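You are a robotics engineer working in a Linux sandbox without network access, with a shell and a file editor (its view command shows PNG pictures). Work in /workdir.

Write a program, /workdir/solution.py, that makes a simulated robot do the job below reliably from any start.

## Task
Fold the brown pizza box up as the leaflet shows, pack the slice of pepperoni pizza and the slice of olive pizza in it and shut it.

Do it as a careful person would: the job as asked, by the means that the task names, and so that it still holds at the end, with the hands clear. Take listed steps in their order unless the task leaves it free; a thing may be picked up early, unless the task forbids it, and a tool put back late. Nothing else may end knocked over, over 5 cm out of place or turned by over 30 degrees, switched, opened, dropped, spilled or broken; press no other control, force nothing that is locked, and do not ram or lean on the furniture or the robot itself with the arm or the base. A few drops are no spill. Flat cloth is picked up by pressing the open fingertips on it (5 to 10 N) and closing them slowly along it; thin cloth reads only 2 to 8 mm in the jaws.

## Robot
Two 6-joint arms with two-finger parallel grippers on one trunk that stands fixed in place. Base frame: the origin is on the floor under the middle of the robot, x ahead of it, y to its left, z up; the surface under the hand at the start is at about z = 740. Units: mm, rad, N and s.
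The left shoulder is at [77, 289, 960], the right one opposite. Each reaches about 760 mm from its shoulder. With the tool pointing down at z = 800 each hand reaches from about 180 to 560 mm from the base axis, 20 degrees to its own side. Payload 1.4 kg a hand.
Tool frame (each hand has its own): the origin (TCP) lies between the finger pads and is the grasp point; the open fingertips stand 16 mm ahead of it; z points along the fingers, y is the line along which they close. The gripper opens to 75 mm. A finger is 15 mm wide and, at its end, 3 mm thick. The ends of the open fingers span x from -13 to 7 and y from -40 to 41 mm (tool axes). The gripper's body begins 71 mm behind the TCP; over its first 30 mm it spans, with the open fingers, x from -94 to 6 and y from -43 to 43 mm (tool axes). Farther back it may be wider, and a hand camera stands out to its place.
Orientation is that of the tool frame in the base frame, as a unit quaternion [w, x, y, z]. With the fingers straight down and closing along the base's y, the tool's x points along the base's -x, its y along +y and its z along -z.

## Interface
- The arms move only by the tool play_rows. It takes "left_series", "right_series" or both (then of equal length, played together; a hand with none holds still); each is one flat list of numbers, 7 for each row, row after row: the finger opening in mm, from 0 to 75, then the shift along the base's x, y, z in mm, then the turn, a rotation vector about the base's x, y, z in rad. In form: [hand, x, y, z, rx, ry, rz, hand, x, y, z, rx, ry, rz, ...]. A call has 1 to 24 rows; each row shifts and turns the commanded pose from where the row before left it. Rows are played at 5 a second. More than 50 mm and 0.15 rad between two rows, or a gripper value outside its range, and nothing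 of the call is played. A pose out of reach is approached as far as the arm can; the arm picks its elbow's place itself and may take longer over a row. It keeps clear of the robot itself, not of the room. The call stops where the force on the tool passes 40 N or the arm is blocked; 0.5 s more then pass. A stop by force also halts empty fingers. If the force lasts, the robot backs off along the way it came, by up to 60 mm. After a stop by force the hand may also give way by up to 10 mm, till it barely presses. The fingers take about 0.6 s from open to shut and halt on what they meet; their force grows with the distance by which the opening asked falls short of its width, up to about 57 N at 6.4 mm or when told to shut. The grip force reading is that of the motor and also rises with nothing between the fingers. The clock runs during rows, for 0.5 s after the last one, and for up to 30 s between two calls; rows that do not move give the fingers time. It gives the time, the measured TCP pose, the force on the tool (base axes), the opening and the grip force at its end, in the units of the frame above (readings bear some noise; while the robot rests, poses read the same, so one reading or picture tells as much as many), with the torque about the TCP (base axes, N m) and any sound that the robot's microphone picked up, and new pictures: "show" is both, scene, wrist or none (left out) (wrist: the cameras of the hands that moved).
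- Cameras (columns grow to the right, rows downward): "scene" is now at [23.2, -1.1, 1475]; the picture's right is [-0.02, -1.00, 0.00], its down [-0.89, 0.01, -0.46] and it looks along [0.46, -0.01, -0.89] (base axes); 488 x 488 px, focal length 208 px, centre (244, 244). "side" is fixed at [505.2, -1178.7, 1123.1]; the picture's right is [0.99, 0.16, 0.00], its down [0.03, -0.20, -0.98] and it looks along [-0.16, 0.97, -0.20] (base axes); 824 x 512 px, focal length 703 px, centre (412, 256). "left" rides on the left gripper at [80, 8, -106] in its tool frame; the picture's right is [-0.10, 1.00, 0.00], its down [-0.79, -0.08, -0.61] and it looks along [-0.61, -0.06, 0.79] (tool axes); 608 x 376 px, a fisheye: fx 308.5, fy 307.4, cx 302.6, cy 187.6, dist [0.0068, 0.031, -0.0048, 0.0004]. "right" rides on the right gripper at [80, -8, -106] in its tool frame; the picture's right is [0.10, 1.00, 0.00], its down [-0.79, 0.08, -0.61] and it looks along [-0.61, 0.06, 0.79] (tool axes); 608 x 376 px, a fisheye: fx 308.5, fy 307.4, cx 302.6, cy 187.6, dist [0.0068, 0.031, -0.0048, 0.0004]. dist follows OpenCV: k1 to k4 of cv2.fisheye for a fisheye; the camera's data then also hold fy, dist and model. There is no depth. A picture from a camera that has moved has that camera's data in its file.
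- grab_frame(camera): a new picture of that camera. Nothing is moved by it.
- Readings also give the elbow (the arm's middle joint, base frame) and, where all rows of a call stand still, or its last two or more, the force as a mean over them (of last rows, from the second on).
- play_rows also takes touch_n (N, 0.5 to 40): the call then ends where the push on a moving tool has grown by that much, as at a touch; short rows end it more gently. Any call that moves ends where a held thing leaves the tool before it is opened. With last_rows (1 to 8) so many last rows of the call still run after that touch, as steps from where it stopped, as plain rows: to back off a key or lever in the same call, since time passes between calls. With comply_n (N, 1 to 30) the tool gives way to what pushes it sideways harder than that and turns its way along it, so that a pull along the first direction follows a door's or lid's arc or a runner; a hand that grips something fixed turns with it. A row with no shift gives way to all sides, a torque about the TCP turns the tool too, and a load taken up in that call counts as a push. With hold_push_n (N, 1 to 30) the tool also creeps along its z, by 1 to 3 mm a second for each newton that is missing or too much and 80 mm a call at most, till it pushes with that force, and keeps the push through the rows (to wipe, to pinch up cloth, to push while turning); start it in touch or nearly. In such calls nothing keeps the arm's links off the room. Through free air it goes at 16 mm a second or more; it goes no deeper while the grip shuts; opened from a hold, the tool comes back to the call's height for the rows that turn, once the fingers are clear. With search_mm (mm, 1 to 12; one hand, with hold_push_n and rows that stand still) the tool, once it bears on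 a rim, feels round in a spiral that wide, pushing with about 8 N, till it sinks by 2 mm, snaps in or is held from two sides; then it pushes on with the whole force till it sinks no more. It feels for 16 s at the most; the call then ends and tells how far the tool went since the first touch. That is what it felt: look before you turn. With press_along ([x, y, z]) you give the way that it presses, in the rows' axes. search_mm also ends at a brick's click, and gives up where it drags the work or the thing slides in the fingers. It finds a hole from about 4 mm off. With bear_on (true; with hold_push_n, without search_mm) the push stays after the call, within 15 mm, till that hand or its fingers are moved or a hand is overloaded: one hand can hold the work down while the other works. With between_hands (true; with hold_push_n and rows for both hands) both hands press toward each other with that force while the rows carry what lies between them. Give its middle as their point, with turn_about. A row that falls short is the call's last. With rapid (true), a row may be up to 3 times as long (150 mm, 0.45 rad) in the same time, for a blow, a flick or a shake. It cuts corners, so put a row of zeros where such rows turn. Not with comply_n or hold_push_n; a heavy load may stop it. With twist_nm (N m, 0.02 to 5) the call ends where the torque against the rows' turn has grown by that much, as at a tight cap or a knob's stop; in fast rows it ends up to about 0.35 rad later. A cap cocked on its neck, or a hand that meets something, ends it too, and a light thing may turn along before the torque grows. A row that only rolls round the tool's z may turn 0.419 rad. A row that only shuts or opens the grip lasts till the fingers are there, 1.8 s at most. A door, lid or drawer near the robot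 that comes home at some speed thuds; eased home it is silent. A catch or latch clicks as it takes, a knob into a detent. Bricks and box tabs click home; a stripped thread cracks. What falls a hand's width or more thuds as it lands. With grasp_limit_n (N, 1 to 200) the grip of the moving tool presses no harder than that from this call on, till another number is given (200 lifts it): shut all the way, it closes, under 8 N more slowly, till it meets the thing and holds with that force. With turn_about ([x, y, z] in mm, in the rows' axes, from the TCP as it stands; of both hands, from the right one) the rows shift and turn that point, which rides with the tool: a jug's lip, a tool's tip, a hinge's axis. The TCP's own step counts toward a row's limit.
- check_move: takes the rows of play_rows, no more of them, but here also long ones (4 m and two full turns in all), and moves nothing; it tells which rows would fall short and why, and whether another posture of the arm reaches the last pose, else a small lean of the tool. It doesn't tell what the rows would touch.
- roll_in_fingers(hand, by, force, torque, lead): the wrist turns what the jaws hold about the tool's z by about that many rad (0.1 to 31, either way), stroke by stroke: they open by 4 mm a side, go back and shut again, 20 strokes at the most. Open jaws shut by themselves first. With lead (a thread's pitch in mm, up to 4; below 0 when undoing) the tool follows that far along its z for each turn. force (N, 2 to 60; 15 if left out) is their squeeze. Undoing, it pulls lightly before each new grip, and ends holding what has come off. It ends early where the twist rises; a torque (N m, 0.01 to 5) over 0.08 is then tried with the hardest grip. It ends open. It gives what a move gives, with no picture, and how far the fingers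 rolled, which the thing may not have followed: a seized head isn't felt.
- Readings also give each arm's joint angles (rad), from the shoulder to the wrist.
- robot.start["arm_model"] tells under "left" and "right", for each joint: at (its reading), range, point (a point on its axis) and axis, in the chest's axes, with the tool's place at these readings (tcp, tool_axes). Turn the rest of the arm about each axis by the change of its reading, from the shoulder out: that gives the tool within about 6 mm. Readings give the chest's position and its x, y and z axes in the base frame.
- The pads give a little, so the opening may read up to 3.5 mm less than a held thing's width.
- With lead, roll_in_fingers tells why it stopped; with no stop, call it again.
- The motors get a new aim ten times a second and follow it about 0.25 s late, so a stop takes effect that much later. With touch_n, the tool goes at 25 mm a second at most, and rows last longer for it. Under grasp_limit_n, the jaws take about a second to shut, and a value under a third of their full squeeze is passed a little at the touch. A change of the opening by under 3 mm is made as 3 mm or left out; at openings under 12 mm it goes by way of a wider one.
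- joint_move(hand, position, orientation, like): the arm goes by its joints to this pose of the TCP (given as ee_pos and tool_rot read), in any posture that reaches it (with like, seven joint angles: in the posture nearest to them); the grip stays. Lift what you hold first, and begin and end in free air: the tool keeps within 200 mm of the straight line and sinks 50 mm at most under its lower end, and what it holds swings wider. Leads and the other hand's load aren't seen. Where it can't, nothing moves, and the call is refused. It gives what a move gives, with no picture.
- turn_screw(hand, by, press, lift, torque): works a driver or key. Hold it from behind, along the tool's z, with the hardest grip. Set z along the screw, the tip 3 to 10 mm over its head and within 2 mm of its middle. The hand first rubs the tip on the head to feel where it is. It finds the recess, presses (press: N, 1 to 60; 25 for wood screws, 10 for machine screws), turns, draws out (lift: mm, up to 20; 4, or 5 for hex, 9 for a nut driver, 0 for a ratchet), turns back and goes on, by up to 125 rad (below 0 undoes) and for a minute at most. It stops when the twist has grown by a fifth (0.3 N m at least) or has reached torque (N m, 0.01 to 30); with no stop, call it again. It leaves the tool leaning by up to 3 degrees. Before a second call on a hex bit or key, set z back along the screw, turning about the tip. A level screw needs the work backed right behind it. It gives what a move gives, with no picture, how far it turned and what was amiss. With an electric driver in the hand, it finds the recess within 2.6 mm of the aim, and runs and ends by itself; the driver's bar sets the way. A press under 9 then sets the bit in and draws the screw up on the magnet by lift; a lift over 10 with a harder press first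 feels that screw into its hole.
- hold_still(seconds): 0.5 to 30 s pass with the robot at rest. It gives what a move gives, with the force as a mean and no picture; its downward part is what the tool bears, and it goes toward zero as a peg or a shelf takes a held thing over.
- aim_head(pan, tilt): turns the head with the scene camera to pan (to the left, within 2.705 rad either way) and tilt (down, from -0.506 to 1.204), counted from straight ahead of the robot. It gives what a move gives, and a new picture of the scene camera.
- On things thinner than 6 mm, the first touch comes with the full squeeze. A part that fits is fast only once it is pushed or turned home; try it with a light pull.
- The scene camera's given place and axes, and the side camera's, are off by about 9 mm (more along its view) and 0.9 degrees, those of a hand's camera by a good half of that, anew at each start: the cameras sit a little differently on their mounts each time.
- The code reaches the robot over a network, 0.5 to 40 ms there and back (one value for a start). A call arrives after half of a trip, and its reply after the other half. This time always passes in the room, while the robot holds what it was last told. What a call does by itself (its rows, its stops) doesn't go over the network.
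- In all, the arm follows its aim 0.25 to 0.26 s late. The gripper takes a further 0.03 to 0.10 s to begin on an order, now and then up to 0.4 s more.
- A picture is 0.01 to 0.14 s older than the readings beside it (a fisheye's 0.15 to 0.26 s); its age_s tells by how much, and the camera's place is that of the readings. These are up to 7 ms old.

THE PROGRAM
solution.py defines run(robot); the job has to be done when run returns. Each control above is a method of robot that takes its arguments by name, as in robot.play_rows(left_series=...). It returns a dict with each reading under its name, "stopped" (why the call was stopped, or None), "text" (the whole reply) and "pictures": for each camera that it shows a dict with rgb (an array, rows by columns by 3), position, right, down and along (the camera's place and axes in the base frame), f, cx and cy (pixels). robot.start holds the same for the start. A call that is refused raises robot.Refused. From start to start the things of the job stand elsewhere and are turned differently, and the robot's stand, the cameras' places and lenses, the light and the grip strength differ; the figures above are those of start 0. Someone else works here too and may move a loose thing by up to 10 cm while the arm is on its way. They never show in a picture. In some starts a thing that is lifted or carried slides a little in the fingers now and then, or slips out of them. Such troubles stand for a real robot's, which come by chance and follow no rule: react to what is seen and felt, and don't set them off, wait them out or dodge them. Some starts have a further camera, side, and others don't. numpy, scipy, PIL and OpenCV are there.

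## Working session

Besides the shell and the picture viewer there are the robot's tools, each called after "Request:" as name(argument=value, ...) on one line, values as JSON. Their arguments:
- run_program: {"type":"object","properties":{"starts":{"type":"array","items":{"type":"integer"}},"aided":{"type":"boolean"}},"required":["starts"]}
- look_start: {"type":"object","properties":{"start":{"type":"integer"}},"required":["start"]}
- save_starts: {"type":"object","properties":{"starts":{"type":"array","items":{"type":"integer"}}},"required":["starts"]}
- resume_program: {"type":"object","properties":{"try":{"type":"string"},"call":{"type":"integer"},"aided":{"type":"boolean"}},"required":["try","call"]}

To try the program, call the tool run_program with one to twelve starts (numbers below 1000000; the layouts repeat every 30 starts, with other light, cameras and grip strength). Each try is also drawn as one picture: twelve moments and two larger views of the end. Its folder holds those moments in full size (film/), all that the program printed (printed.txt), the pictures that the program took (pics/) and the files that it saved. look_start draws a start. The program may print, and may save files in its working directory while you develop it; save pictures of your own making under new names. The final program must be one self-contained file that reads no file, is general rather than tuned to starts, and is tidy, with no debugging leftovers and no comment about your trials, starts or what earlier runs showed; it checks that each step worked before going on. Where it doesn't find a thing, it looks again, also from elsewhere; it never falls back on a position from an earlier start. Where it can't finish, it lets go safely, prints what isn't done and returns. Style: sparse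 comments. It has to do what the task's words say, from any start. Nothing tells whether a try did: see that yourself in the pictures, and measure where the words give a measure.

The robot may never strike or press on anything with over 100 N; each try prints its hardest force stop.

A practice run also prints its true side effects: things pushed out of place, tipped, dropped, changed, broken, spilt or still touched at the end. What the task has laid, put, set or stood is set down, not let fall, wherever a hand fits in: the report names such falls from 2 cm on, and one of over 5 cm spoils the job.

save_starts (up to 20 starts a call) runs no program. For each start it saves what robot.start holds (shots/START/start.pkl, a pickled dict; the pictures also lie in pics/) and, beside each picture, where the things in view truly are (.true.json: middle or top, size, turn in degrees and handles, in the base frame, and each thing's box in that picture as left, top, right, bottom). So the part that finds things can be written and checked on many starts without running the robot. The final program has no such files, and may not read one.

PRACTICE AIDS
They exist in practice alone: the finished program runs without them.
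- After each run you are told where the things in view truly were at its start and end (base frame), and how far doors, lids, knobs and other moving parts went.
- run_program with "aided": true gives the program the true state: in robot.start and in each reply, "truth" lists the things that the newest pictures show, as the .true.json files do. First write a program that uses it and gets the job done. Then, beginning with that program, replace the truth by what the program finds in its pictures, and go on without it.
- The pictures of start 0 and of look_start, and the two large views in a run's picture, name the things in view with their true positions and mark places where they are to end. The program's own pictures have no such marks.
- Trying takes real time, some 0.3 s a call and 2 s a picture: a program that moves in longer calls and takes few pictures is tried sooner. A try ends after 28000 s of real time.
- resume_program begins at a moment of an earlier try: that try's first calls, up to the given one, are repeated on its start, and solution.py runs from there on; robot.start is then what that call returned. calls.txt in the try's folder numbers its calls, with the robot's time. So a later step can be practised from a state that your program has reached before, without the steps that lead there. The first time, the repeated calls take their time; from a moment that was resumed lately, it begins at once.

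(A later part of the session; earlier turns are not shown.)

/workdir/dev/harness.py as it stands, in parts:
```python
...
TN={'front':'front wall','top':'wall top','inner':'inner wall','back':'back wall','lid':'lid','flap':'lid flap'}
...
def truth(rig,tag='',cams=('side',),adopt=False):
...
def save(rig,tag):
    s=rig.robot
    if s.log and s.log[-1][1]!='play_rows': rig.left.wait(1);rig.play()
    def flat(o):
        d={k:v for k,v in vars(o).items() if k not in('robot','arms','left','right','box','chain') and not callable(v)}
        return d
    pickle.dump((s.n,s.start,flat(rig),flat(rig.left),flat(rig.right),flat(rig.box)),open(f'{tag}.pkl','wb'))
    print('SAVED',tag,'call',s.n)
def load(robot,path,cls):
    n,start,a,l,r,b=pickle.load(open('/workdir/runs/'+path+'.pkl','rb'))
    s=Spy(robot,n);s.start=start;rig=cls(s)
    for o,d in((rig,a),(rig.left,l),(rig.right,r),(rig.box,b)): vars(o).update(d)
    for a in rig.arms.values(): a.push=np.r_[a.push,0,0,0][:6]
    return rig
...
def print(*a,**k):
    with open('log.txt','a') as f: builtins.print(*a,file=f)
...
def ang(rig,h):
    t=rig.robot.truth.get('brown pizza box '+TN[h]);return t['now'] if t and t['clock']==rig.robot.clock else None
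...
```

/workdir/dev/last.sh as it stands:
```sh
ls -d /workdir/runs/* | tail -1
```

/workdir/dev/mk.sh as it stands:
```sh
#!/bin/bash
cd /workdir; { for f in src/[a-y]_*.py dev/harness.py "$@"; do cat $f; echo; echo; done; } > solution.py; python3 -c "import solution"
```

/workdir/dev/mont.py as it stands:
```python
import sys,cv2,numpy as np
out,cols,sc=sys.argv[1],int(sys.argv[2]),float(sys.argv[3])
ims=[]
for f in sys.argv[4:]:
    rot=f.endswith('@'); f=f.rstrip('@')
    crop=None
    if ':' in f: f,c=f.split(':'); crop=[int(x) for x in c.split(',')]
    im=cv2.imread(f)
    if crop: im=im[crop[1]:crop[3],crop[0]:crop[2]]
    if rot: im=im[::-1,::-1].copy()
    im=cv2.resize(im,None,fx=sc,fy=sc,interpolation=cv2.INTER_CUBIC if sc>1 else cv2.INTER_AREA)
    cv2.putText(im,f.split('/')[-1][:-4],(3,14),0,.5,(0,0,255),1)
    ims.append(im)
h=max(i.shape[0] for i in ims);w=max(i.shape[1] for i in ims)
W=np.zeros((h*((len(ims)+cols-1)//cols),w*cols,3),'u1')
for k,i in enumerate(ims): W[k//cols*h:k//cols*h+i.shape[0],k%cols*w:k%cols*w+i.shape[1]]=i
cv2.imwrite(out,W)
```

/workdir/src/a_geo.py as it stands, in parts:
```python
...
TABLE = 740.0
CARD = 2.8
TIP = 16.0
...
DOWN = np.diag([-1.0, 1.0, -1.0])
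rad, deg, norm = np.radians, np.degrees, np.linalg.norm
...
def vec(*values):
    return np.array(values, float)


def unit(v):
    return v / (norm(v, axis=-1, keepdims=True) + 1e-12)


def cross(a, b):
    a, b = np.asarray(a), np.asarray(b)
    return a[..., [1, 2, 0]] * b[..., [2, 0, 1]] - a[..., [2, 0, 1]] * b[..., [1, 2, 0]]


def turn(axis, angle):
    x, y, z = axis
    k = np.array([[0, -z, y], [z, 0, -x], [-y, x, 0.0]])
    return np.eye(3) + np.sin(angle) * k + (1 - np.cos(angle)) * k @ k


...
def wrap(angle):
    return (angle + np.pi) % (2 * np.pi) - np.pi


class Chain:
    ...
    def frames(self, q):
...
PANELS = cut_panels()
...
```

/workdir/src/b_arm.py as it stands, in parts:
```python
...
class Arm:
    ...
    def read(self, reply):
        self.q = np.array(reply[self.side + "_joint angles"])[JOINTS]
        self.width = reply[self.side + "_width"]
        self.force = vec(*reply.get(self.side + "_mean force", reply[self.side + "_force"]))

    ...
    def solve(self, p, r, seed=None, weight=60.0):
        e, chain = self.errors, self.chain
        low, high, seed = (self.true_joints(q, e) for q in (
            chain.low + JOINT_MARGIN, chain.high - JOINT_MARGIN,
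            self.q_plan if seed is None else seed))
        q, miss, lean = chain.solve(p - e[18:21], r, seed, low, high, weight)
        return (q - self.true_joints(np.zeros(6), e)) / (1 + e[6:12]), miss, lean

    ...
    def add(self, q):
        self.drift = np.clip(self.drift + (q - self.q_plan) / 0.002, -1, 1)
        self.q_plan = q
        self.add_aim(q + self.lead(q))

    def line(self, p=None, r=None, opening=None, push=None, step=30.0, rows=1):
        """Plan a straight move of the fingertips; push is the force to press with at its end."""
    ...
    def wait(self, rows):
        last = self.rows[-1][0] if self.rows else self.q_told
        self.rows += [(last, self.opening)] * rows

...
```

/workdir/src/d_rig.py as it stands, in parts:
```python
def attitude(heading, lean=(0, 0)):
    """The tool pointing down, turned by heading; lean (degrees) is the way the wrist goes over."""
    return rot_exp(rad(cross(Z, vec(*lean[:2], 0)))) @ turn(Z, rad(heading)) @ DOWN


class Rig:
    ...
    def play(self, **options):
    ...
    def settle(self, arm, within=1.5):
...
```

Request:
resume_program(try="015_start22", call=65, aided=true)

```text
start 22: the program ran to its end; ended at 198 s after 50 calls; force stops 0; side effects: none; picture: runs/016_start22/film.png
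truly, at the start (base frame, mm): brown pizza box middle [331.0, 124.0, 741.0], turned 3.0 degrees; slice of pepperoni pizza middle [505.0, -343.0, 761.0], turned -105.0 degrees; brown pizza box inside top [330.0, 125.0, 743.0], turned 3.0 degrees; slice of olive pizza middle [513.0, -236.0, 761.0], turned 77.0 degrees; brown pizza box front wall middle [336.0, 8.0, 741.0], turned to -0.0 degrees (shut 90.0, open 0.0); brown pizza box left side middle [220.0, 119.0, 741.0], turned to 0.0 degrees (shut 90.0, open 0.0); brown pizza box wall top middle [337.0, -19.0, 741.0], turned to -0.0 degrees (shut 90.0, open 0.0); brown pizza box left front ear middle [225.0, 1.0, 741.0], turned to -0.0 degrees (shut 90.0, open 0.0); brown pizza box right side middle [441.0, 129.0, 741.0], turned to 0.0 degrees (shut 90.0, open 0.0); wooden serving board middle [509.0, -290.0, 746.0], turned -5.0 degrees; brown pizza box inner wall middle [338.0, -46.0, 741.0], turned to 0.0 degrees (shut 90.0, open 0.0); brown pizza box back wall middle [325.0, 239.0, 741.0], turned to -0.0 degrees (shut 90.0, open 0.0); brown pizza box right front ear middle [446.0, 11.0, 741.0], turned to -0.0 degrees (shut 90.0, open 0.0); brown pizza box left back ear middle [215.0, 234.0, 741.0], turned to 0.0 degrees (shut 90.0, open 0.0); brown pizza box right back ear middle [436.0, 244.0, 741.0], turned to 0.0 degrees (shut 90.0, open 0.0); brown pizza box lid middle [320.0, 350.0, 741.0], turned to 0.0 degrees (shut 90.0, open 0.0)
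truly, at the end (base frame, mm): brown pizza box middle [338.0, 120.0, 742.0], turned 3.0 degrees; slice of pepperoni pizza middle [505.0, -343.0, 761.0], turned -105.0 degrees; brown pizza box inside top [338.0, 122.0, 743.0], turned 3.0 degrees; slice of olive pizza middle [513.0, -236.0, 761.0], turned 77.0 degrees; brown pizza box right side middle [449.0, 125.0, 745.0], turned to 7.5 degrees (shut 90.0, open 0.0); brown pizza box right back ear middle [443.0, 240.0, 745.0], turned to 0.0 degrees (shut 90.0, open 0.0); brown pizza box right front ear middle [454.0, 8.0, 745.0], turned to 0.0 degrees (shut 90.0, open 0.0); brown pizza box back wall middle [333.0, 235.0, 742.0], turned to -0.0 degrees (shut 90.0, open 0.0); brown pizza box front wall middle [344.0, 4.0, 742.0], turned to 0.1 degrees (shut 90.0, open 0.0); brown pizza box wall top middle [345.0, -23.0, 742.0], turned to -0.0 degrees (shut 90.0, open 0.0); brown pizza box inner wall middle [347.0, -50.0, 742.0], turned to -0.0 degrees (shut 90.0, open 0.0); brown pizza box left side middle [228.0, 114.0, 742.0], turned to 0.0 degrees (shut 90.0, open 0.0); brown pizza box right lid wing middle [428.0, 354.0, 742.0], turned to 0.0 degrees (shut 90.0, open 0.0); brown pizza box left back ear middle [223.0, 230.0, 742.0], turned to 0.0 degrees (shut 90.0, open 0.0); brown pizza box lid middle [327.0, 346.0, 741.0], turned to 0.0 degrees (shut 90.0, open 0.0); brown pizza box left front ear middle [234.0, -3.0, 742.0], turned to 0.0 degrees (shut 90.0, open 0.0)
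truly, parts that move: brown pizza box front wall turns from 90 (shut) to 0 (open) degrees: -0 at the start, -0 to 0.1 on the way, 0.1 at the end; brown pizza box left side turns from 90 (shut) to 0 (open) degrees: 0 at the start, 0 to 0 on the way, 0 at the end; brown pizza box wall top turns from 90 (shut) to 0 (open) degrees: -0 at the start, -0 to -0 on the way, -0 at the end; brown pizza box left front ear turns from 90 (shut) to 0 (open) degrees: -0 at the start, -0 to -0 on the way, 0 at the end; brown pizza box right side turns from 90 (shut) to 0 (open) degrees: 0 at the start, 0 to 29.7 on the way, 7.5 at the end; brown pizza box inner wall turns from 90 (shut) to 0 (open) degrees: 0 at the start, 0 to 0 on the way, -0 at the end; brown pizza box back wall turns from 90 (shut) to 0 (open) degrees: -0 at the start, -0 to 0.1 on the way, -0 at the end; brown pizza box right front ear turns from 90 (shut) to 0 (open) degrees: -0 at the start, -0 to -0 on the way, 0 at the end
```

```bash
cd /workdir && cat $(dev/last.sh)/log.txt
```

```text
T 66 85s a: box [334.0, 123.0, 742.0] 3.0 t0 flap? s+=9 w-?
   above pin [62.3 13.8] out [139.4  10.5] lean 2.4 w 74.6 g 0.0 F [ 2.8 -1.1 -0.6] ang 8.6 [334.0, 123.0, 742.0] 3.0 0
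   down pin [60.   2.7] out [137.3   1. ] lean 1.3 w 74.9 g 0.5 F [  0.1  -0.  -21.6] ang 8.6 [334.0, 123.0, 741.0] 3.0 0
   (0, 66) pin [60.2  2.5] out [133.3   2.7] lean -0.1 w 70.6 g 15.1 F [  1.7  -1.2 -20.1] ang 9.5 [334.0, 123.0, 741.0] 3.0 0
   (-4, 63) pin [59.9  3. ] out [132.3   8.2] lean -4.1 w 70.1 g 12.4 F [  0.    0.7 -23. ] ang 15.6 [334.0, 123.0, 741.0] 3.0 0
   (-8, 60) pin [59.5  3.3] out [130.8  13.9] lean -8.4 w 69.6 g 11.1 F [  0.1   0.3 -23.8] ang 19.3 [334.0, 123.0, 741.0] 3.0 0
   (-12, 56) pin [59.   3.3] out [129.   18.3] lean -12.1 w 69.1 g 14.5 F [  1.1  -0.3 -22.3] ang 24.9 [334.0, 123.0, 741.0] 3.0 0
   (-15, 52) pin [58.5  3.3] out [127.   21.7] lean -15.0 w 68.4 g 11.2 F [  0.4   0.1 -24.6] ang 29.5 [334.0, 123.0, 741.0] 3.0 0
   (-15, 46) pin [59.1  3.1] out [127.5  21.7] lean -15.2 w 68.4 g 11.2 F [ -0.3  -0.7 -23.5] ang 29.7 [334.0, 123.0, 741.0] 3.0 0
   (-15, 40) pin [59.1  3.1] out [127.5  21.7] lean -15.2 w 68.4 g 10.1 F [  0.1  -0.6 -23.6] ang 29.7 [334.0, 123.0, 741.0] 3.0 0
   open pin [60.   2.1] out [135.9  14.6] lean -9.4 w 74.4 g 0.1 F [  2.6  -0.5 -28. ] ang 13.3 [334.0, 123.0, 741.0] 3.0 0
   (0, np.float64(23.5)) pin [62.2  1.5] out [96.6  2. ] lean -0.8 w 31.9 g 6.4 F [  2.9  -0.5 -27.3] ang 3.9 [335.0, 122.0, 741.0] 3.0 0
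   hold pin [67.9  1.9] out [91.8  2.2] lean -0.7 w 21.4 g 5.9 F [  3.   -0.1 -26.5] ang 5.5 [335.0, 122.0, 741.0] 3.0 0
T 83 115s c: box [335.0, 122.0, 741.0] 3.0 t0 flap? s+=6 w-?
   open pin [65.7  1.4] out [132.9   2. ] lean -0.5 w 64.8 g 0.7 F [  2.5  -0.8 -26.5] ang 1.6 [335.0, 122.0, 741.0] 3.0 0
   wait pin [66.1  1.6] out [133.4   2.3] lean -0.6 w 64.8 g 0.8 F [  2.4  -0.7 -26.6] ang 1.6 [335.0, 122.0, 741.0] 3.0 0
   (-15, np.float64(22.699256917793104)) pin [65.1  2.5] out [86.2  8.6] lean -16.0 w 19.4 g 0.1 F [  0.6  -0.2 -22. ] ang 7.6 [336.0, 122.0, 741.0] 3.0 0
   hold pin [65.1  2.5] out [86.2  8.6] lean -16.0 w 19.4 g 0.1 F [  1.    0.  -21.2] ang 7.6 [336.0, 122.0, 741.0] 3.0 0
T 89 126s c: box [336.0, 122.0, 741.0] 3.0 t0 flap? s+=8 w-?
   open pin [67.2  1.9] out [134.1   8.8] lean -5.9 w 64.8 g 0.0 F [  2.   -0.4 -27.1] ang 7.6 [336.0, 122.0, 741.0] 3.0 0
   wait pin [67.2  1.8] out [134.1   8.7] lean -5.9 w 64.8 g 0.0 F [  2.   -0.7 -27. ] ang 7.6 [336.0, 122.0, 741.0] 3.0 0
   (-30, np.float64(20.35159698893431)) pin [62.9  0.6] out [79.5 10.4] lean -30.5 w 16.8 g 0.0 F [  0.4  -1.4 -23.1] ang 7.6 [338.0, 121.0, 741.0] 3.0 0
   hold pin [63.   0.6] out [79.6 10.4] lean -30.6 w 16.8 g 0.1 F [  0.5  -1.4 -23.1] ang 7.6 [338.0, 121.0, 741.0] 3.0 0
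T 95 137s c: box [338.0, 121.0, 741.0] 3.0 t0 flap? s+=8 w-?
   open pin [67.9  2.3] out [134.   15.3] lean -11.1 w 64.8 g 0.0 F [  2.2  -0.4 -26.9] ang 7.6 [338.0, 121.0, 741.0] 3.0 0
   wait pin [68.   2.3] out [134.1  15.2] lean -11.1 w 64.8 g 0.0 F [  1.9  -0.6 -26.6] ang 7.6 [338.0, 121.0, 741.0] 3.0 0
   (-45, np.float64(16.61700935788387)) pin [63.9  0.5] out [74.1 11. ] lean -45.8 w 12.2 g 0.1 F [ -0.5  -0.2 -23.8] ang 7.6 [339.0, 120.0, 741.0] 3.0 0
   hold pin [63.8 -0. ] out [74.1 10.5] lean -45.8 w 12.2 g 0.0 F [ -0.6  -0.1 -22.9] ang 7.6 [339.0, 120.0, 741.0] 3.0 0
T 101 148s c: box [339.0, 120.0, 741.0] 3.0 t0 flap? s+=8 w-?
   open pin [68.7  2.2] out [133.1  21.7] lean -16.8 w 64.8 g 0.1 F [  3.5  -0.  -28.6] ang 7.6 [339.0, 120.0, 741.0] 3.0 0
   wait pin [68.3  2.2] out [132.7  21.5] lean -16.7 w 64.8 g 0.0 F [  2.3  -0.1 -27.9] ang 7.6 [339.0, 120.0, 741.0] 3.0 0
   (-55, np.float64(13.479046254249585)) pin [64.7  0.1] out [72.1 10.9] lean -55.3 w 10.6 g 0.0 F [ -3.3  -0.9 -22.5] ang 7.6 [339.0, 120.0, 741.0] 3.0 0
   hold pin [64.8  0.2] out [71.   9.1] lean -55.3 w 8.4 g 0.1 F [ -3.3  -0.7 -21.9] ang 7.6 [339.0, 120.0, 741.0] 3.0 0
T 107 159s c: box [339.0, 120.0, 741.0] 3.0 t0 flap? s+=8 w-?
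   open pin [67.9  2. ] out [130.6  24.3] lean -19.6 w 64.1 g 0.1 F [  3.2  -0.  -26.7] ang 7.6 [339.0, 120.0, 741.0] 3.0 0
   wait pin [68.1  2. ] out [130.9  24.4] lean -19.6 w 64.1 g 0.0 F [  2.1  -0.3 -25.8] ang 7.6 [339.0, 120.0, 741.0] 3.0 0
   off pin [72.7 96.3] out [139.9  98.4] lean -1.8 w 64.8 g 0.1 F [ 0.9 -0.   1. ] ang 7.5 [338.0, 120.0, 742.0] 3.0 0
T 112 167s d: box [338.0, 120.0, 742.0] 3.0 t0 flap? s+=8 w-?
T 114 197s e: box [338.0, 120.0, 742.0] 3.0 t0 flap? s+=8 w-?
SAVED up call 115
```

```bash
cd /workdir
python3 - <<'EOF'
import json,glob,pickle,numpy as np
for s in range(30):
    T={}
    for f in glob.glob(f'shots/{s}/pics/*.true.json'):
        for t in json.load(open(f))['things']: T[t['name']]=t
    st=pickle.load(open(f'shots/{s}/start.pkl','rb'))
    o=f'{s:2d}'
    for n in T:
        if 'leaflet' in n: ln=n
    for n in('brown pizza box','wooden serving board',ln,'slice of pepperoni pizza','slice of olive pizza'):
        t=T.get(n);o+=' | '+(f"{t['centre'][0]:4.0f} {t['centre'][1]:4.0f} {t['yaw']:4.0f}" if t else '      -       ')
    print(o,'head' if 'head pan, tilt' in st else '',np.round(st['pictures']['scene']['position']),int(st['pictures']['scene']['f']), 'side' in st['pictures'],[n for n in T if not any(k in n for k in('pizza','board','leaflet'))])
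print(st['arm_model']['left'])
EOF
```

```text
Traceback (most recent call last):
  File "<stdin>", line 10, in <module>
NameError: name 'ln' is not defined. Did you mean: 'n'?
```

```bash
cd /workdir && python3 dev/mont.py /tmp/m.png 2 1 runs/016_start22/v/0107_side_c.png runs/016_start22/v/0111_left_d.png runs/012_start22/v/0062_side_c.png runs/012_start22/v/0064_right_c.png
```

```text
(no output)
```

View /tmp/m.png

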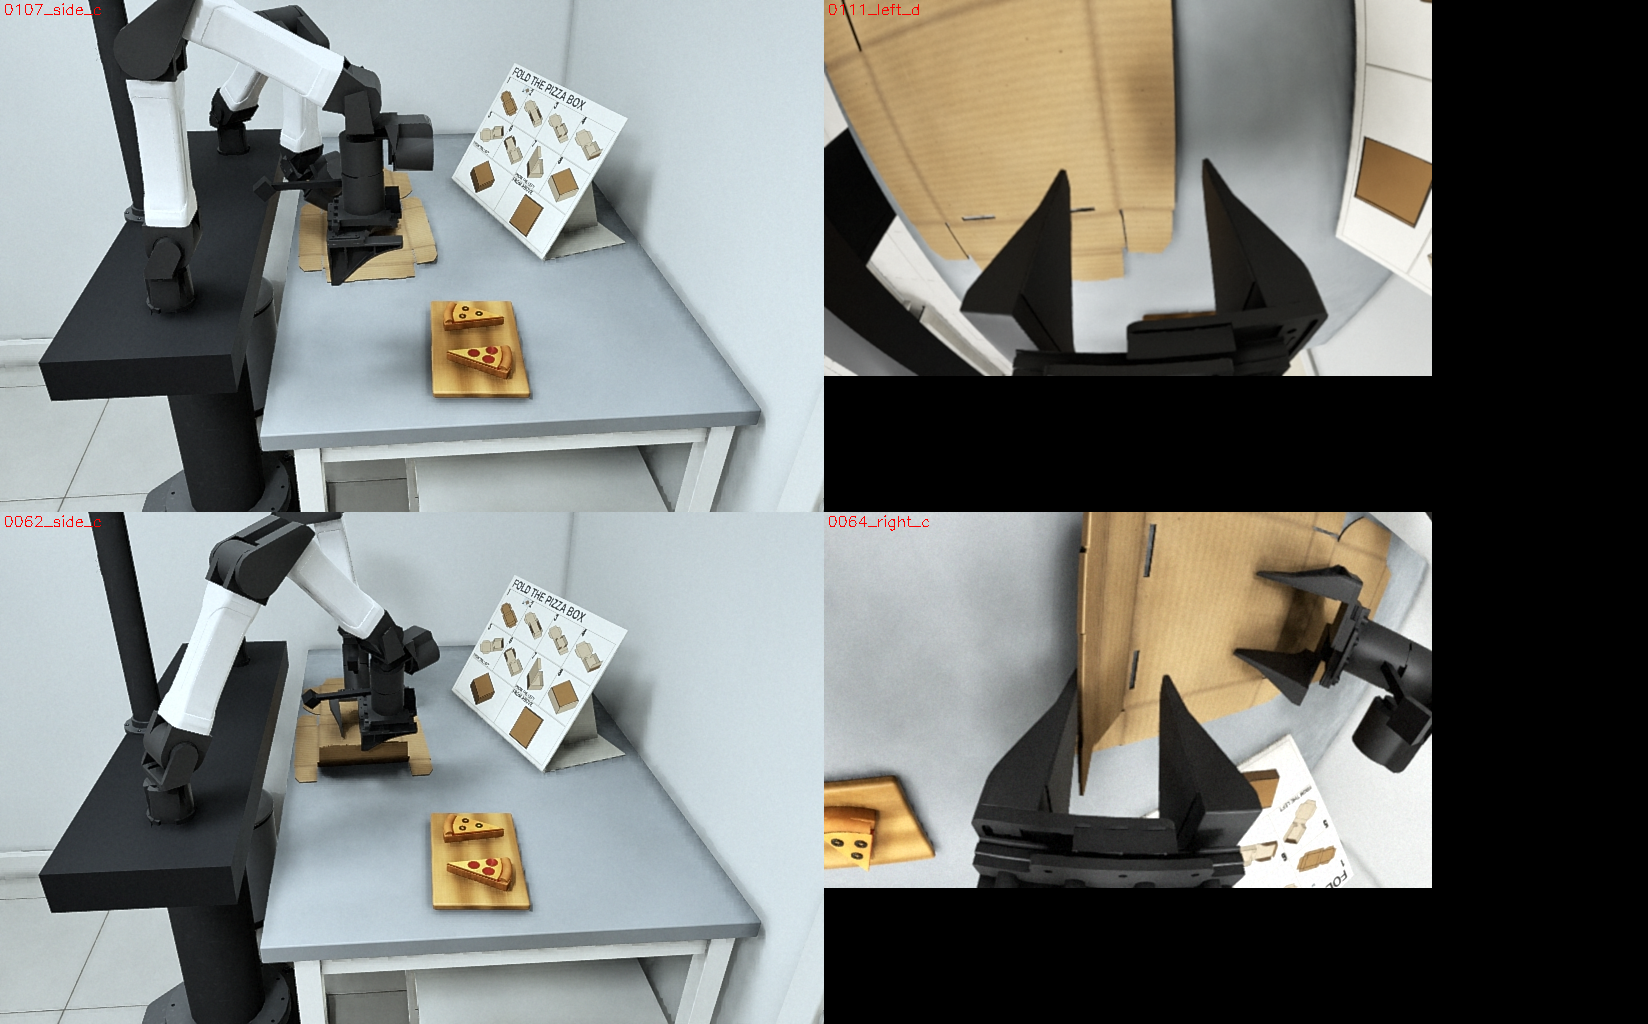

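```bash
cd /workdir && python3 - <<'EOF'
import json,glob,pickle,numpy as np
for s in range(30):
    T={}
    for f in glob.glob(f'shots/{s}/pics/*.true.json'):
        for t in json.load(open(f))['things']: T[t['name']]=t
    st=pickle.load(open(f'shots/{s}/start.pkl','rb'))
    o=f'{s:2d}'
    for n in('brown pizza box','wooden serving board','slice of pepperoni pizza','slice of olive pizza'):
        t=T.get(n);o+=' | '+(f"{t['centre'][0]:4.0f} {t['centre'][1]:4.0f} {t['yaw']:4.0f}" if t else '      -       ')
    print(o,'head' if 'head pan, tilt' in st else '',np.round(st['pictures']['scene']['position']),int(st['pictures']['scene']['f']), 'side' in st['pictures'],[n for n in T if not any(k in n for k in('pizza','board'))],st['chest position'][2])
print(st['arm_model']['left'])
EOF
```

```text
 0 |  296  130   28 |  370 -220  -34 |  340 -265 -134 |  399 -175   48 head [ 2.300e+01 -1.000e+00  1.475e+03] 208 True [] 959.8
 1 |  390  182   36 |       -        |  536  -94   62 |  505 -196 -116  [  39. -404. 2167.] 670 True [] 960.1
 2 |  449  195    1 |       -        |  573 -222 -144 |  647 -145   38  [  74.    4. 1824.] 377 True [] 960.0
 3 |  422  230   -5 |  379 -134   52 |  421 -167  -48 |  337 -101  134 head [  22.    9. 1474.] 233 True [] 959.8
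 4 |  374   93  -25 |  317 -277   -7 |  311 -330 -107 |  323 -224   75  [  86. -108. 1818.] 544 True [] 960.1
 5 |  442   63  -17 |  373 -312   -5 |  369 -365 -105 |  377 -258   77  [ 136.  147. 1749.] 463 True [] 960.0
 6 |  370  222    8 |       -        |  453 -179  -95 |  442  -73   87  [ 211. -209. 1847.] 589 True [] 960.1
 7 |  349   91  -29 |  365 -241 -105 |  314 -228  155 |  417 -255  -23  [ 164.  -35. 1754.] 481 True [] 960.1
 8 |  273  264   13 |       -        |  411 -168 -115 |  438  -64   67  [ 437.  -50. 2268.] 670 True [] 960.0
 9 |  314   79   11 |  304 -234  120 |  350 -206   20 |  258 -261 -158 head [  15.  -14. 1469.] 222 True [] 959.9
10 |  375  157  -15 |       -        |  563 -225  -75 |  517 -128  107  [ 230. -206. 1818.] 404 True [] 960.0
11 |  357  203  -28 |       -        |  405 -140  128 |  486 -210  -50  [ -72.  317. 2144.] 579 True [] 960.1
12 |  303  166  -33 |  351 -123  -72 |  300 -140 -172 |  401 -106   10 head [  15.   16. 1470.] 219 True [] 960.0
13 |  407  174   21 |       -        |  371 -225  -85 |  342 -122   97  [ 275.  -20. 1882.] 514 True [] 959.9
14 |  345  243   -6 |  367 -124 -162 |  351  -73   98 |  384 -175  -80  [ 698.  114. 2123.] 663 True [] 959.9
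15 |  370  255    7 |       -        |  356  -62 -170 |  456  -24   12  [ 100. -187. 1813.] 541 True [] 960.1
16 |  448  253   43 |       -        |  639  -82   34 |  563 -157 -144  [ 517.  -50. 1968.] 531 True [] 960.0
17 |  309  186   -5 |       -        |  401 -115   65 |  374 -219 -113 head [  18.   -5. 1471.] 187 True [] 960.1
18 |  485  266    3 |       -        |  534 -118  172 |  641 -112   -6  [ 850.  173. 1843.] 534 True [] 960.0
19 |  492  319  -15 |  510  -95   38 |  543 -137  -62 |  477  -53  120  [ 197.  200. 1898.] 508 True [] 959.9
20 |  428  278   24 |       -        |  537 -174 -100 |  535  -67   82  [ 122.   96. 1927.] 395 True [] 960.0
21 |  496  246  -15 |  476  -93  -98 |  424  -86  162 |  530 -100  -16  [  86.   23. 1830.] 365 True [] 960.0
22 |  331  124    3 |  509 -290   -5 |  505 -343 -105 |  513 -236   77  [ 142. -251. 1782.] 463 True [] 960.1
23 |  307  163   -5 |       -        |  392 -207 -150 |  474 -137   32  [   5.   40. 1866.] 555 True [] 960.0
24 |  340  200    7 |       -        |  507 -149  -82 |  472  -47  100  [  62. -218. 1841.] 600 True [] 959.9
25 |  401  110   -9 |  365 -238 -152 |  339 -191  108 |  390 -285  -70  [ 277.   36. 1786.] 428 True [] 960.1
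26 |  371  133   -3 |       -        |  511 -207  -36 |  414 -161  146  [ 116.  -54. 1866.] 602 True [] 960.1
27 |  375  116   14 |       -        |  649 -202    0 |  544 -220 -178  [ 218.    9. 1872.] 422 True [] 960.0
28 |  394  239   26 |       -        |  422 -131 -159 |  513  -75   23  [ 768.  199. 2239.] 570 True [] 960.1
29 |  416  128   34 |  430 -225 -105 |  379 -212  155 |  482 -239  -23  [ 128.   86. 1796.] 497 True [] 960.0
{'at': [-0.47909, 0.10071, 0.0, 1.75214, 1.29905, 1.58319, -0.46984], 'range': [[-2.58309, 3.01942], [-1.53589, 2.05949], [0.0, 0.0], [0.03491, 3.05433], [-1.53589, 1.53589], [0.03491, 3.10669], [-2.05949, 2.05949]], 'point': [[60.0, 300.0, -40.9], [77.8, 309.2, 0.0], [77.8, 309.2, 0.0], [101.3, 321.4, 262.7], [325.0, 437.6, 252.1], [359.3, 455.5, 177.7], [323.7, 437.5, 142.8]], 'axis': [[0.0, 0.0, -1.0], [-0.461, 0.8874, 0.0], [0.0, 0.0, 0.0], [-0.461, 0.8874, 0.0], [-0.461, 0.8874, 0.0], [0.8873, 0.461, -0.0104], [0.015, -0.0062, 0.9999]], 'slides': [False, False, False, False, False, False, False], 'tcp': [277.8, 437.9, 12.5], 'tool_axes': [[-0.9998, -0.0093, 0.0149], [-0.0092, 0.9999, 0.0064], [-0.015, 0.0062, -0.9999]]}
```

```bash
cd /workdir && cat > exp/f1.py <<'EOF'
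def sync(rig,tag='',cams=('left',)):
    truth(rig,tag,cams,True);b=rig.robot.truth['brown pizza box']
    piv=[(rig.robot.truth.get('brown pizza box '+TN[h]),h) for h in('front','back',('side',1),('side',-1))]
    a=[(np.array(t['pivot'][:2]),PANELS[h][1][:2]) for t,h in piv if t and t['clock']==b['clock']]+[(np.array(b['centre'][:2]),np.zeros(2))]
    def res(x): return np.r_[np.concatenate([x[:2]+turn(Z,x[2])[:2,:2]@q-p for p,q in a]),deg(x[2])-b['yaw']]
    rig.box.x[:3]=least_squares(res,[*b['centre'][:2],rad(b['yaw'])]).x
    return rig.box.frames()['base']
class Pin:
    def __init__(s,rig,arm,H,along=0,flip=None):
        s.rig,s.arm,s.H=rig,arm,H
        p,r=rig.box.frames()[PANELS[H][0]];s.u=r@PANELS[H][2];s.u[2]=0;s.u=unit(s.u);s.e=cross(s.u,Z)
        s.c=p+r@PANELS[H][1]+along*s.e;s.c[2]=TABLE
        h=np.arctan2(s.e[1],s.e[0]);az=np.arctan2(*(s.c-arm.chain.points[0])[1::-1])
        if flip is None: flip=abs(wrap(h-az))>np.pi/2
        s.h=deg(h)+180*flip
    def pose(s,lean,w,a,z):
        A=attitude(s.h,s.u*lean);y=A[:,1]*np.sign(A[:,1]@s.u)
        return s.c-a*s.u+z*Z+y*(w/2+1.25),A,-y*(w/2+1.25)
    def put(s,lean,w,a,z=CARD,wc=None,N=0,M=0,**k):
        p,A,arm=s.pose(lean,w,a,z)
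        s.arm.line(p,A,w if wc is None else wc,push=np.r_[-N*Z,cross(arm,-N*Z)+M*s.e],**k)
    def now(s):
        L=s.arm;p,r=L.pose();y=r[:,1]*np.sign(r[:,1]@s.u);F=np.array([s.u,Z])
        return F@(p-y*(L.width/2+1.25)-s.c),F@(p+y*(L.width/2+1.25)-s.c),deg(np.arcsin(-r[:,2]@s.u))
    def st(s,t):
        L=s.arm;a,b_,l=s.now();b=s.rig.robot.truth['brown pizza box']
        print('  ',t,'pin',a,'out',b_,f'lean {l:.1f} w',L.width,'g',s.rig.robot.last.get(L.side+'_grip_force'),'F',-np.array([s.u,Z])@L.force,'ang',ang(s.rig,s.H),b['centre'],b['yaw'],b['tilt'])
def goto(rig,arm,p,A,w=None,high=860):
    p0,r0=arm.pose(arm.q_plan)
    if p0[2]<high: arm.line(vec(*p0[:2],high),push=(0,0,0))
    top=vec(*p[:2],max(high,p[2]));az=np.arctan2(*(top-arm.chain.points[0])[1::-1])
    h=np.arctan2(-A[1,0],-A[0,0])
    q,m,l=arm.solve(top,A,vec(-az,.7,1.5,.9,1.57,np.clip(wrap(h-az),-1.9,1.9)))
    if m>1 or l>.02: print('  goto miss',m,l,q)
    q0=arm.q_plan.copy();n=int(np.abs(q-q0).max()/.11)+1
    if w is not None: arm.opening=w
    for i in range(n): arm.add(q0+(q-q0)*(i+1)/n)
    arm.line(p,A)
def raise_panel(rig,arm,H,L,final,along=0,N=26):
    a=73-L
    for k in range(6):
        sync(rig,'stroke');th=ang(rig,H)
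        if th is not None and th>final-6: break
        P=Pin(rig,arm,H,along)
        if k==0:
            goto(rig,arm,*P.pose(5,75,a,60)[:2],75);rig.play();sync(rig,'look');th=ang(rig,H);P=Pin(rig,arm,H,along)
        l0=5 if th<4 else 2
        P.put(l0,75,a,60);P.put(l0,75,a,16);rig.settle(arm)
        P.put(l0,75,a,5,step=6);P.put(l0,75,a,4,N=N,rows=3);rig.play(grasp_limit_n=8);P.st('down')
        if th<4:
            for i in range(1,7):
                w=max(arm.width-3,55) if arm.width<78-3*i+1.5 else arm.width
                P.put(l0-i,w,a-(75-w)*.7,wc=75-3*i,N=N);rig.play()
            P.st('light')
        w=arm.width;x=a-(75-w)*.7
        P.put(-2 if th<4 else 1,w,x,wc=40,N=N);arm.wait(3);rig.play(grasp_limit_n=15);P.st('firm')
        top=-(final+16-90)
        for l in range(-6,(-20 if th<4 else -37),-5):
            P.put(l,arm.width,x,wc=40+3*(l%2),N=N,M=min(300,-l*25));rig.play();P.st(l)
            if arm.width<45: break
        if th>4 and arm.width<45:
            w=(x-2)*np.cos(rad(top))+1.4
            P.put(top,w,x,wc=w-1,N=N,M=300,rows=5);arm.wait(2);rig.settle(arm);P.st('shut');truth(rig,'c',('left',))
            P.put(0,50,x,N=10,rows=4)
        p,A=arm.pose(arm.q_plan);arm.line(opening=min(75,max(arm.opening,arm.width+8)),rows=2);arm.line(push=(0,0,0),rows=2);arm.line(p+Z*50);rig.play()
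EOF
cat > exp/e11.py <<'EOF'
def run(robot):
    rig=load(robot,'008_start22/cal',Rig)
    L,R=rig.left,rig.right
    R.line(vec(300,-300,900),DOWN);rig.play()
    p,r=R.chain.pose(R.q_plan);x,y,z,w=Rotation.from_matrix(r).as_quat()
    print('before',(R.q_told-R.q)*1000)
    rp=rig.robot.joint_move(hand='right',position=[float(v) for v in p-TIP*r[:,2]+vec(0,0,30)],orientation=[w,x,y,z]);R.read(rp)
    print(rp['text'][:900]);print(p-TIP*r[:,2]+vec(0,0,30))
    R.told=p+vec(0,0,30),r;R.q_told=R.chain.solve(*R.told,R.q,R.chain.low,R.chain.high)[0];R.q_plan=R.q.copy();print('after',(R.q_told-R.q)*1000)
    for d in(30,-30): R.line(R.pose(R.q_plan)[0]+d);R.wait(2);rig.play();print('track',R.pose()[0]-R.pose(R.q_plan)[0],(R.q_told-R.q)*1000)
    for s in(1,-1): raise_panel(rig,L,('side',s),48.2,90)
    sync(rig,'end',('side','left'));save(rig,'sides')
EOF
dev/mk.sh exp/f1.py exp/e11.py
```

```text
(no output)
```

Request:
resume_program(try="008_start22", call=21, aided=true)

```text
start 22: the program ran to its end; ended at 275 s after 204 calls; force stops 1, the hardest at 40 N; side effects: none; picture: runs/017_start22/film.png
truly, at the start (base frame, mm): brown pizza box middle [331.0, 124.0, 741.0], turned 3.0 degrees; slice of pepperoni pizza middle [505.0, -343.0, 761.0], turned -105.0 degrees; brown pizza box inside top [330.0, 125.0, 743.0], turned 3.0 degrees; slice of olive pizza middle [513.0, -236.0, 761.0], turned 77.0 degrees; brown pizza box front wall middle [336.0, 8.0, 741.0], turned to -0.0 degrees (shut 90.0, open 0.0); brown pizza box left side middle [220.0, 119.0, 741.0], turned to 0.0 degrees (shut 90.0, open 0.0); brown pizza box wall top middle [337.0, -19.0, 741.0], turned to -0.0 degrees (shut 90.0, open 0.0); brown pizza box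 left front ear middle [225.0, 1.0, 741.0], turned to -0.0 degrees (shut 90.0, open 0.0); brown pizza box right side middle [441.0, 129.0, 741.0], turned to 0.0 degrees (shut 90.0, open 0.0); wooden serving board middle [509.0, -290.0, 746.0], turned -5.0 degrees; brown pizza box inner wall middle [338.0, -46.0, 741.0], turned to 0.0 degrees (shut 90.0, open 0.0); brown pizza box back wall middle [325.0, 239.0, 741.0], turned to -0.0 degrees (shut 90.0, open 0.0); brown pizza box right front ear middle [446.0, 11.0, 741.0], turned to -0.0 degrees (shut 90.0, open 0.0); brown pizza box left back ear middle [215.0, 234.0, 741.0], turned to 0.0 degrees (shut 90.0, open 0.0); brown pizza box right back ear middle [436.0, 244.0, 741.0], turned to 0.0 degrees (shut 90.0, open 0.0); brown pizza box lid middle [320.0, 350.0, 741.0], turned to 0.0 degrees (shut 90.0, open 0.0)
truly, at the end (base frame, mm): brown pizza box middle [277.0, 117.0, 742.0], turned 0.0 degrees; slice of pepperoni pizza middle [505.0, -343.0, 761.0], turned -105.0 degrees; brown pizza box inside top [277.0, 119.0, 743.0], turned 0.0 degrees; slice of olive pizza middle [513.0, -236.0, 761.0], turned 77.0 degrees; brown pizza box back wall middle [278.0, 233.0, 742.0], turned to -0.0 degrees (shut 90.0, open 0.0); brown pizza box left side middle [166.0, 118.0, 742.0], turned to 0.0 degrees (shut 90.0, open 0.0); brown pizza box right side middle [386.0, 117.0, 749.0], turned to 18.7 degrees (shut 90.0, open 0.0); brown pizza box left back ear middle [167.0, 233.0, 742.0], turned to 0.0 degrees (shut 90.0, open 0.0); brown pizza box front wall middle [276.0, 2.0, 742.0], turned to 0.0 degrees (shut 90.0, open 0.0); brown pizza box right back ear middle [387.0, 232.0, 749.0], turned to 0.5 degrees (shut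 90.0, open 0.0); brown pizza box wall top middle [276.0, -26.0, 742.0], turned to -0.0 degrees (shut 90.0, open 0.0); brown pizza box left front ear middle [166.0, 1.0, 742.0], turned to 0.0 degrees (shut 90.0, open 0.0); brown pizza box right front ear middle [385.0, -1.0, 749.0], turned to 0.4 degrees (shut 90.0, open 0.0); brown pizza box inner wall middle [276.0, -53.0, 742.0], turned to -0.0 degrees (shut 90.0, open 0.0); brown pizza box lid middle [279.0, 344.0, 741.0], turned to 0.0 degrees (shut 90.0, open 0.0); wooden serving board middle [509.0, -290.0, 746.0], turned -5.0 degrees
truly, parts that move: brown pizza box front wall turns from 90 (shut) to 0 (open) degrees: -0 at the start, -0 to 0.3 on the way, 0 at the end; brown pizza box left side turns from 90 (shut) to 0 (open) degrees: 0 at the start, 0 to 0 on the way, 0 at the end; brown pizza box wall top turns from 90 (shut) to 0 (open) degrees: -0 at the start, -0 to -0 on the way, -0 at the end; brown pizza box left front ear turns from 90 (shut) to 0 (open) degrees: -0 at the start, -0 to 0.1 on the way, 0 at the end; brown pizza box right side turns from 90 (shut) to 0 (open) degrees: 0 at the start, -0.1 to 46.7 on the way, 18.7 at the end; brown pizza box inner wall turns from 90 (shut) to 0 (open) degrees: 0 at the start, 0 to 0 on the way, -0 at the end; brown pizza box back wall turns from 90 (shut) to 0 (open) degrees: -0 at the start, -0 to 0.1 on the way, -0 at the end; brown pizza box right front ear turns from 90 (shut) to 0 (open) degrees: -0 at the start, -0 to 0.4 on the way, 0.4 at the end
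```

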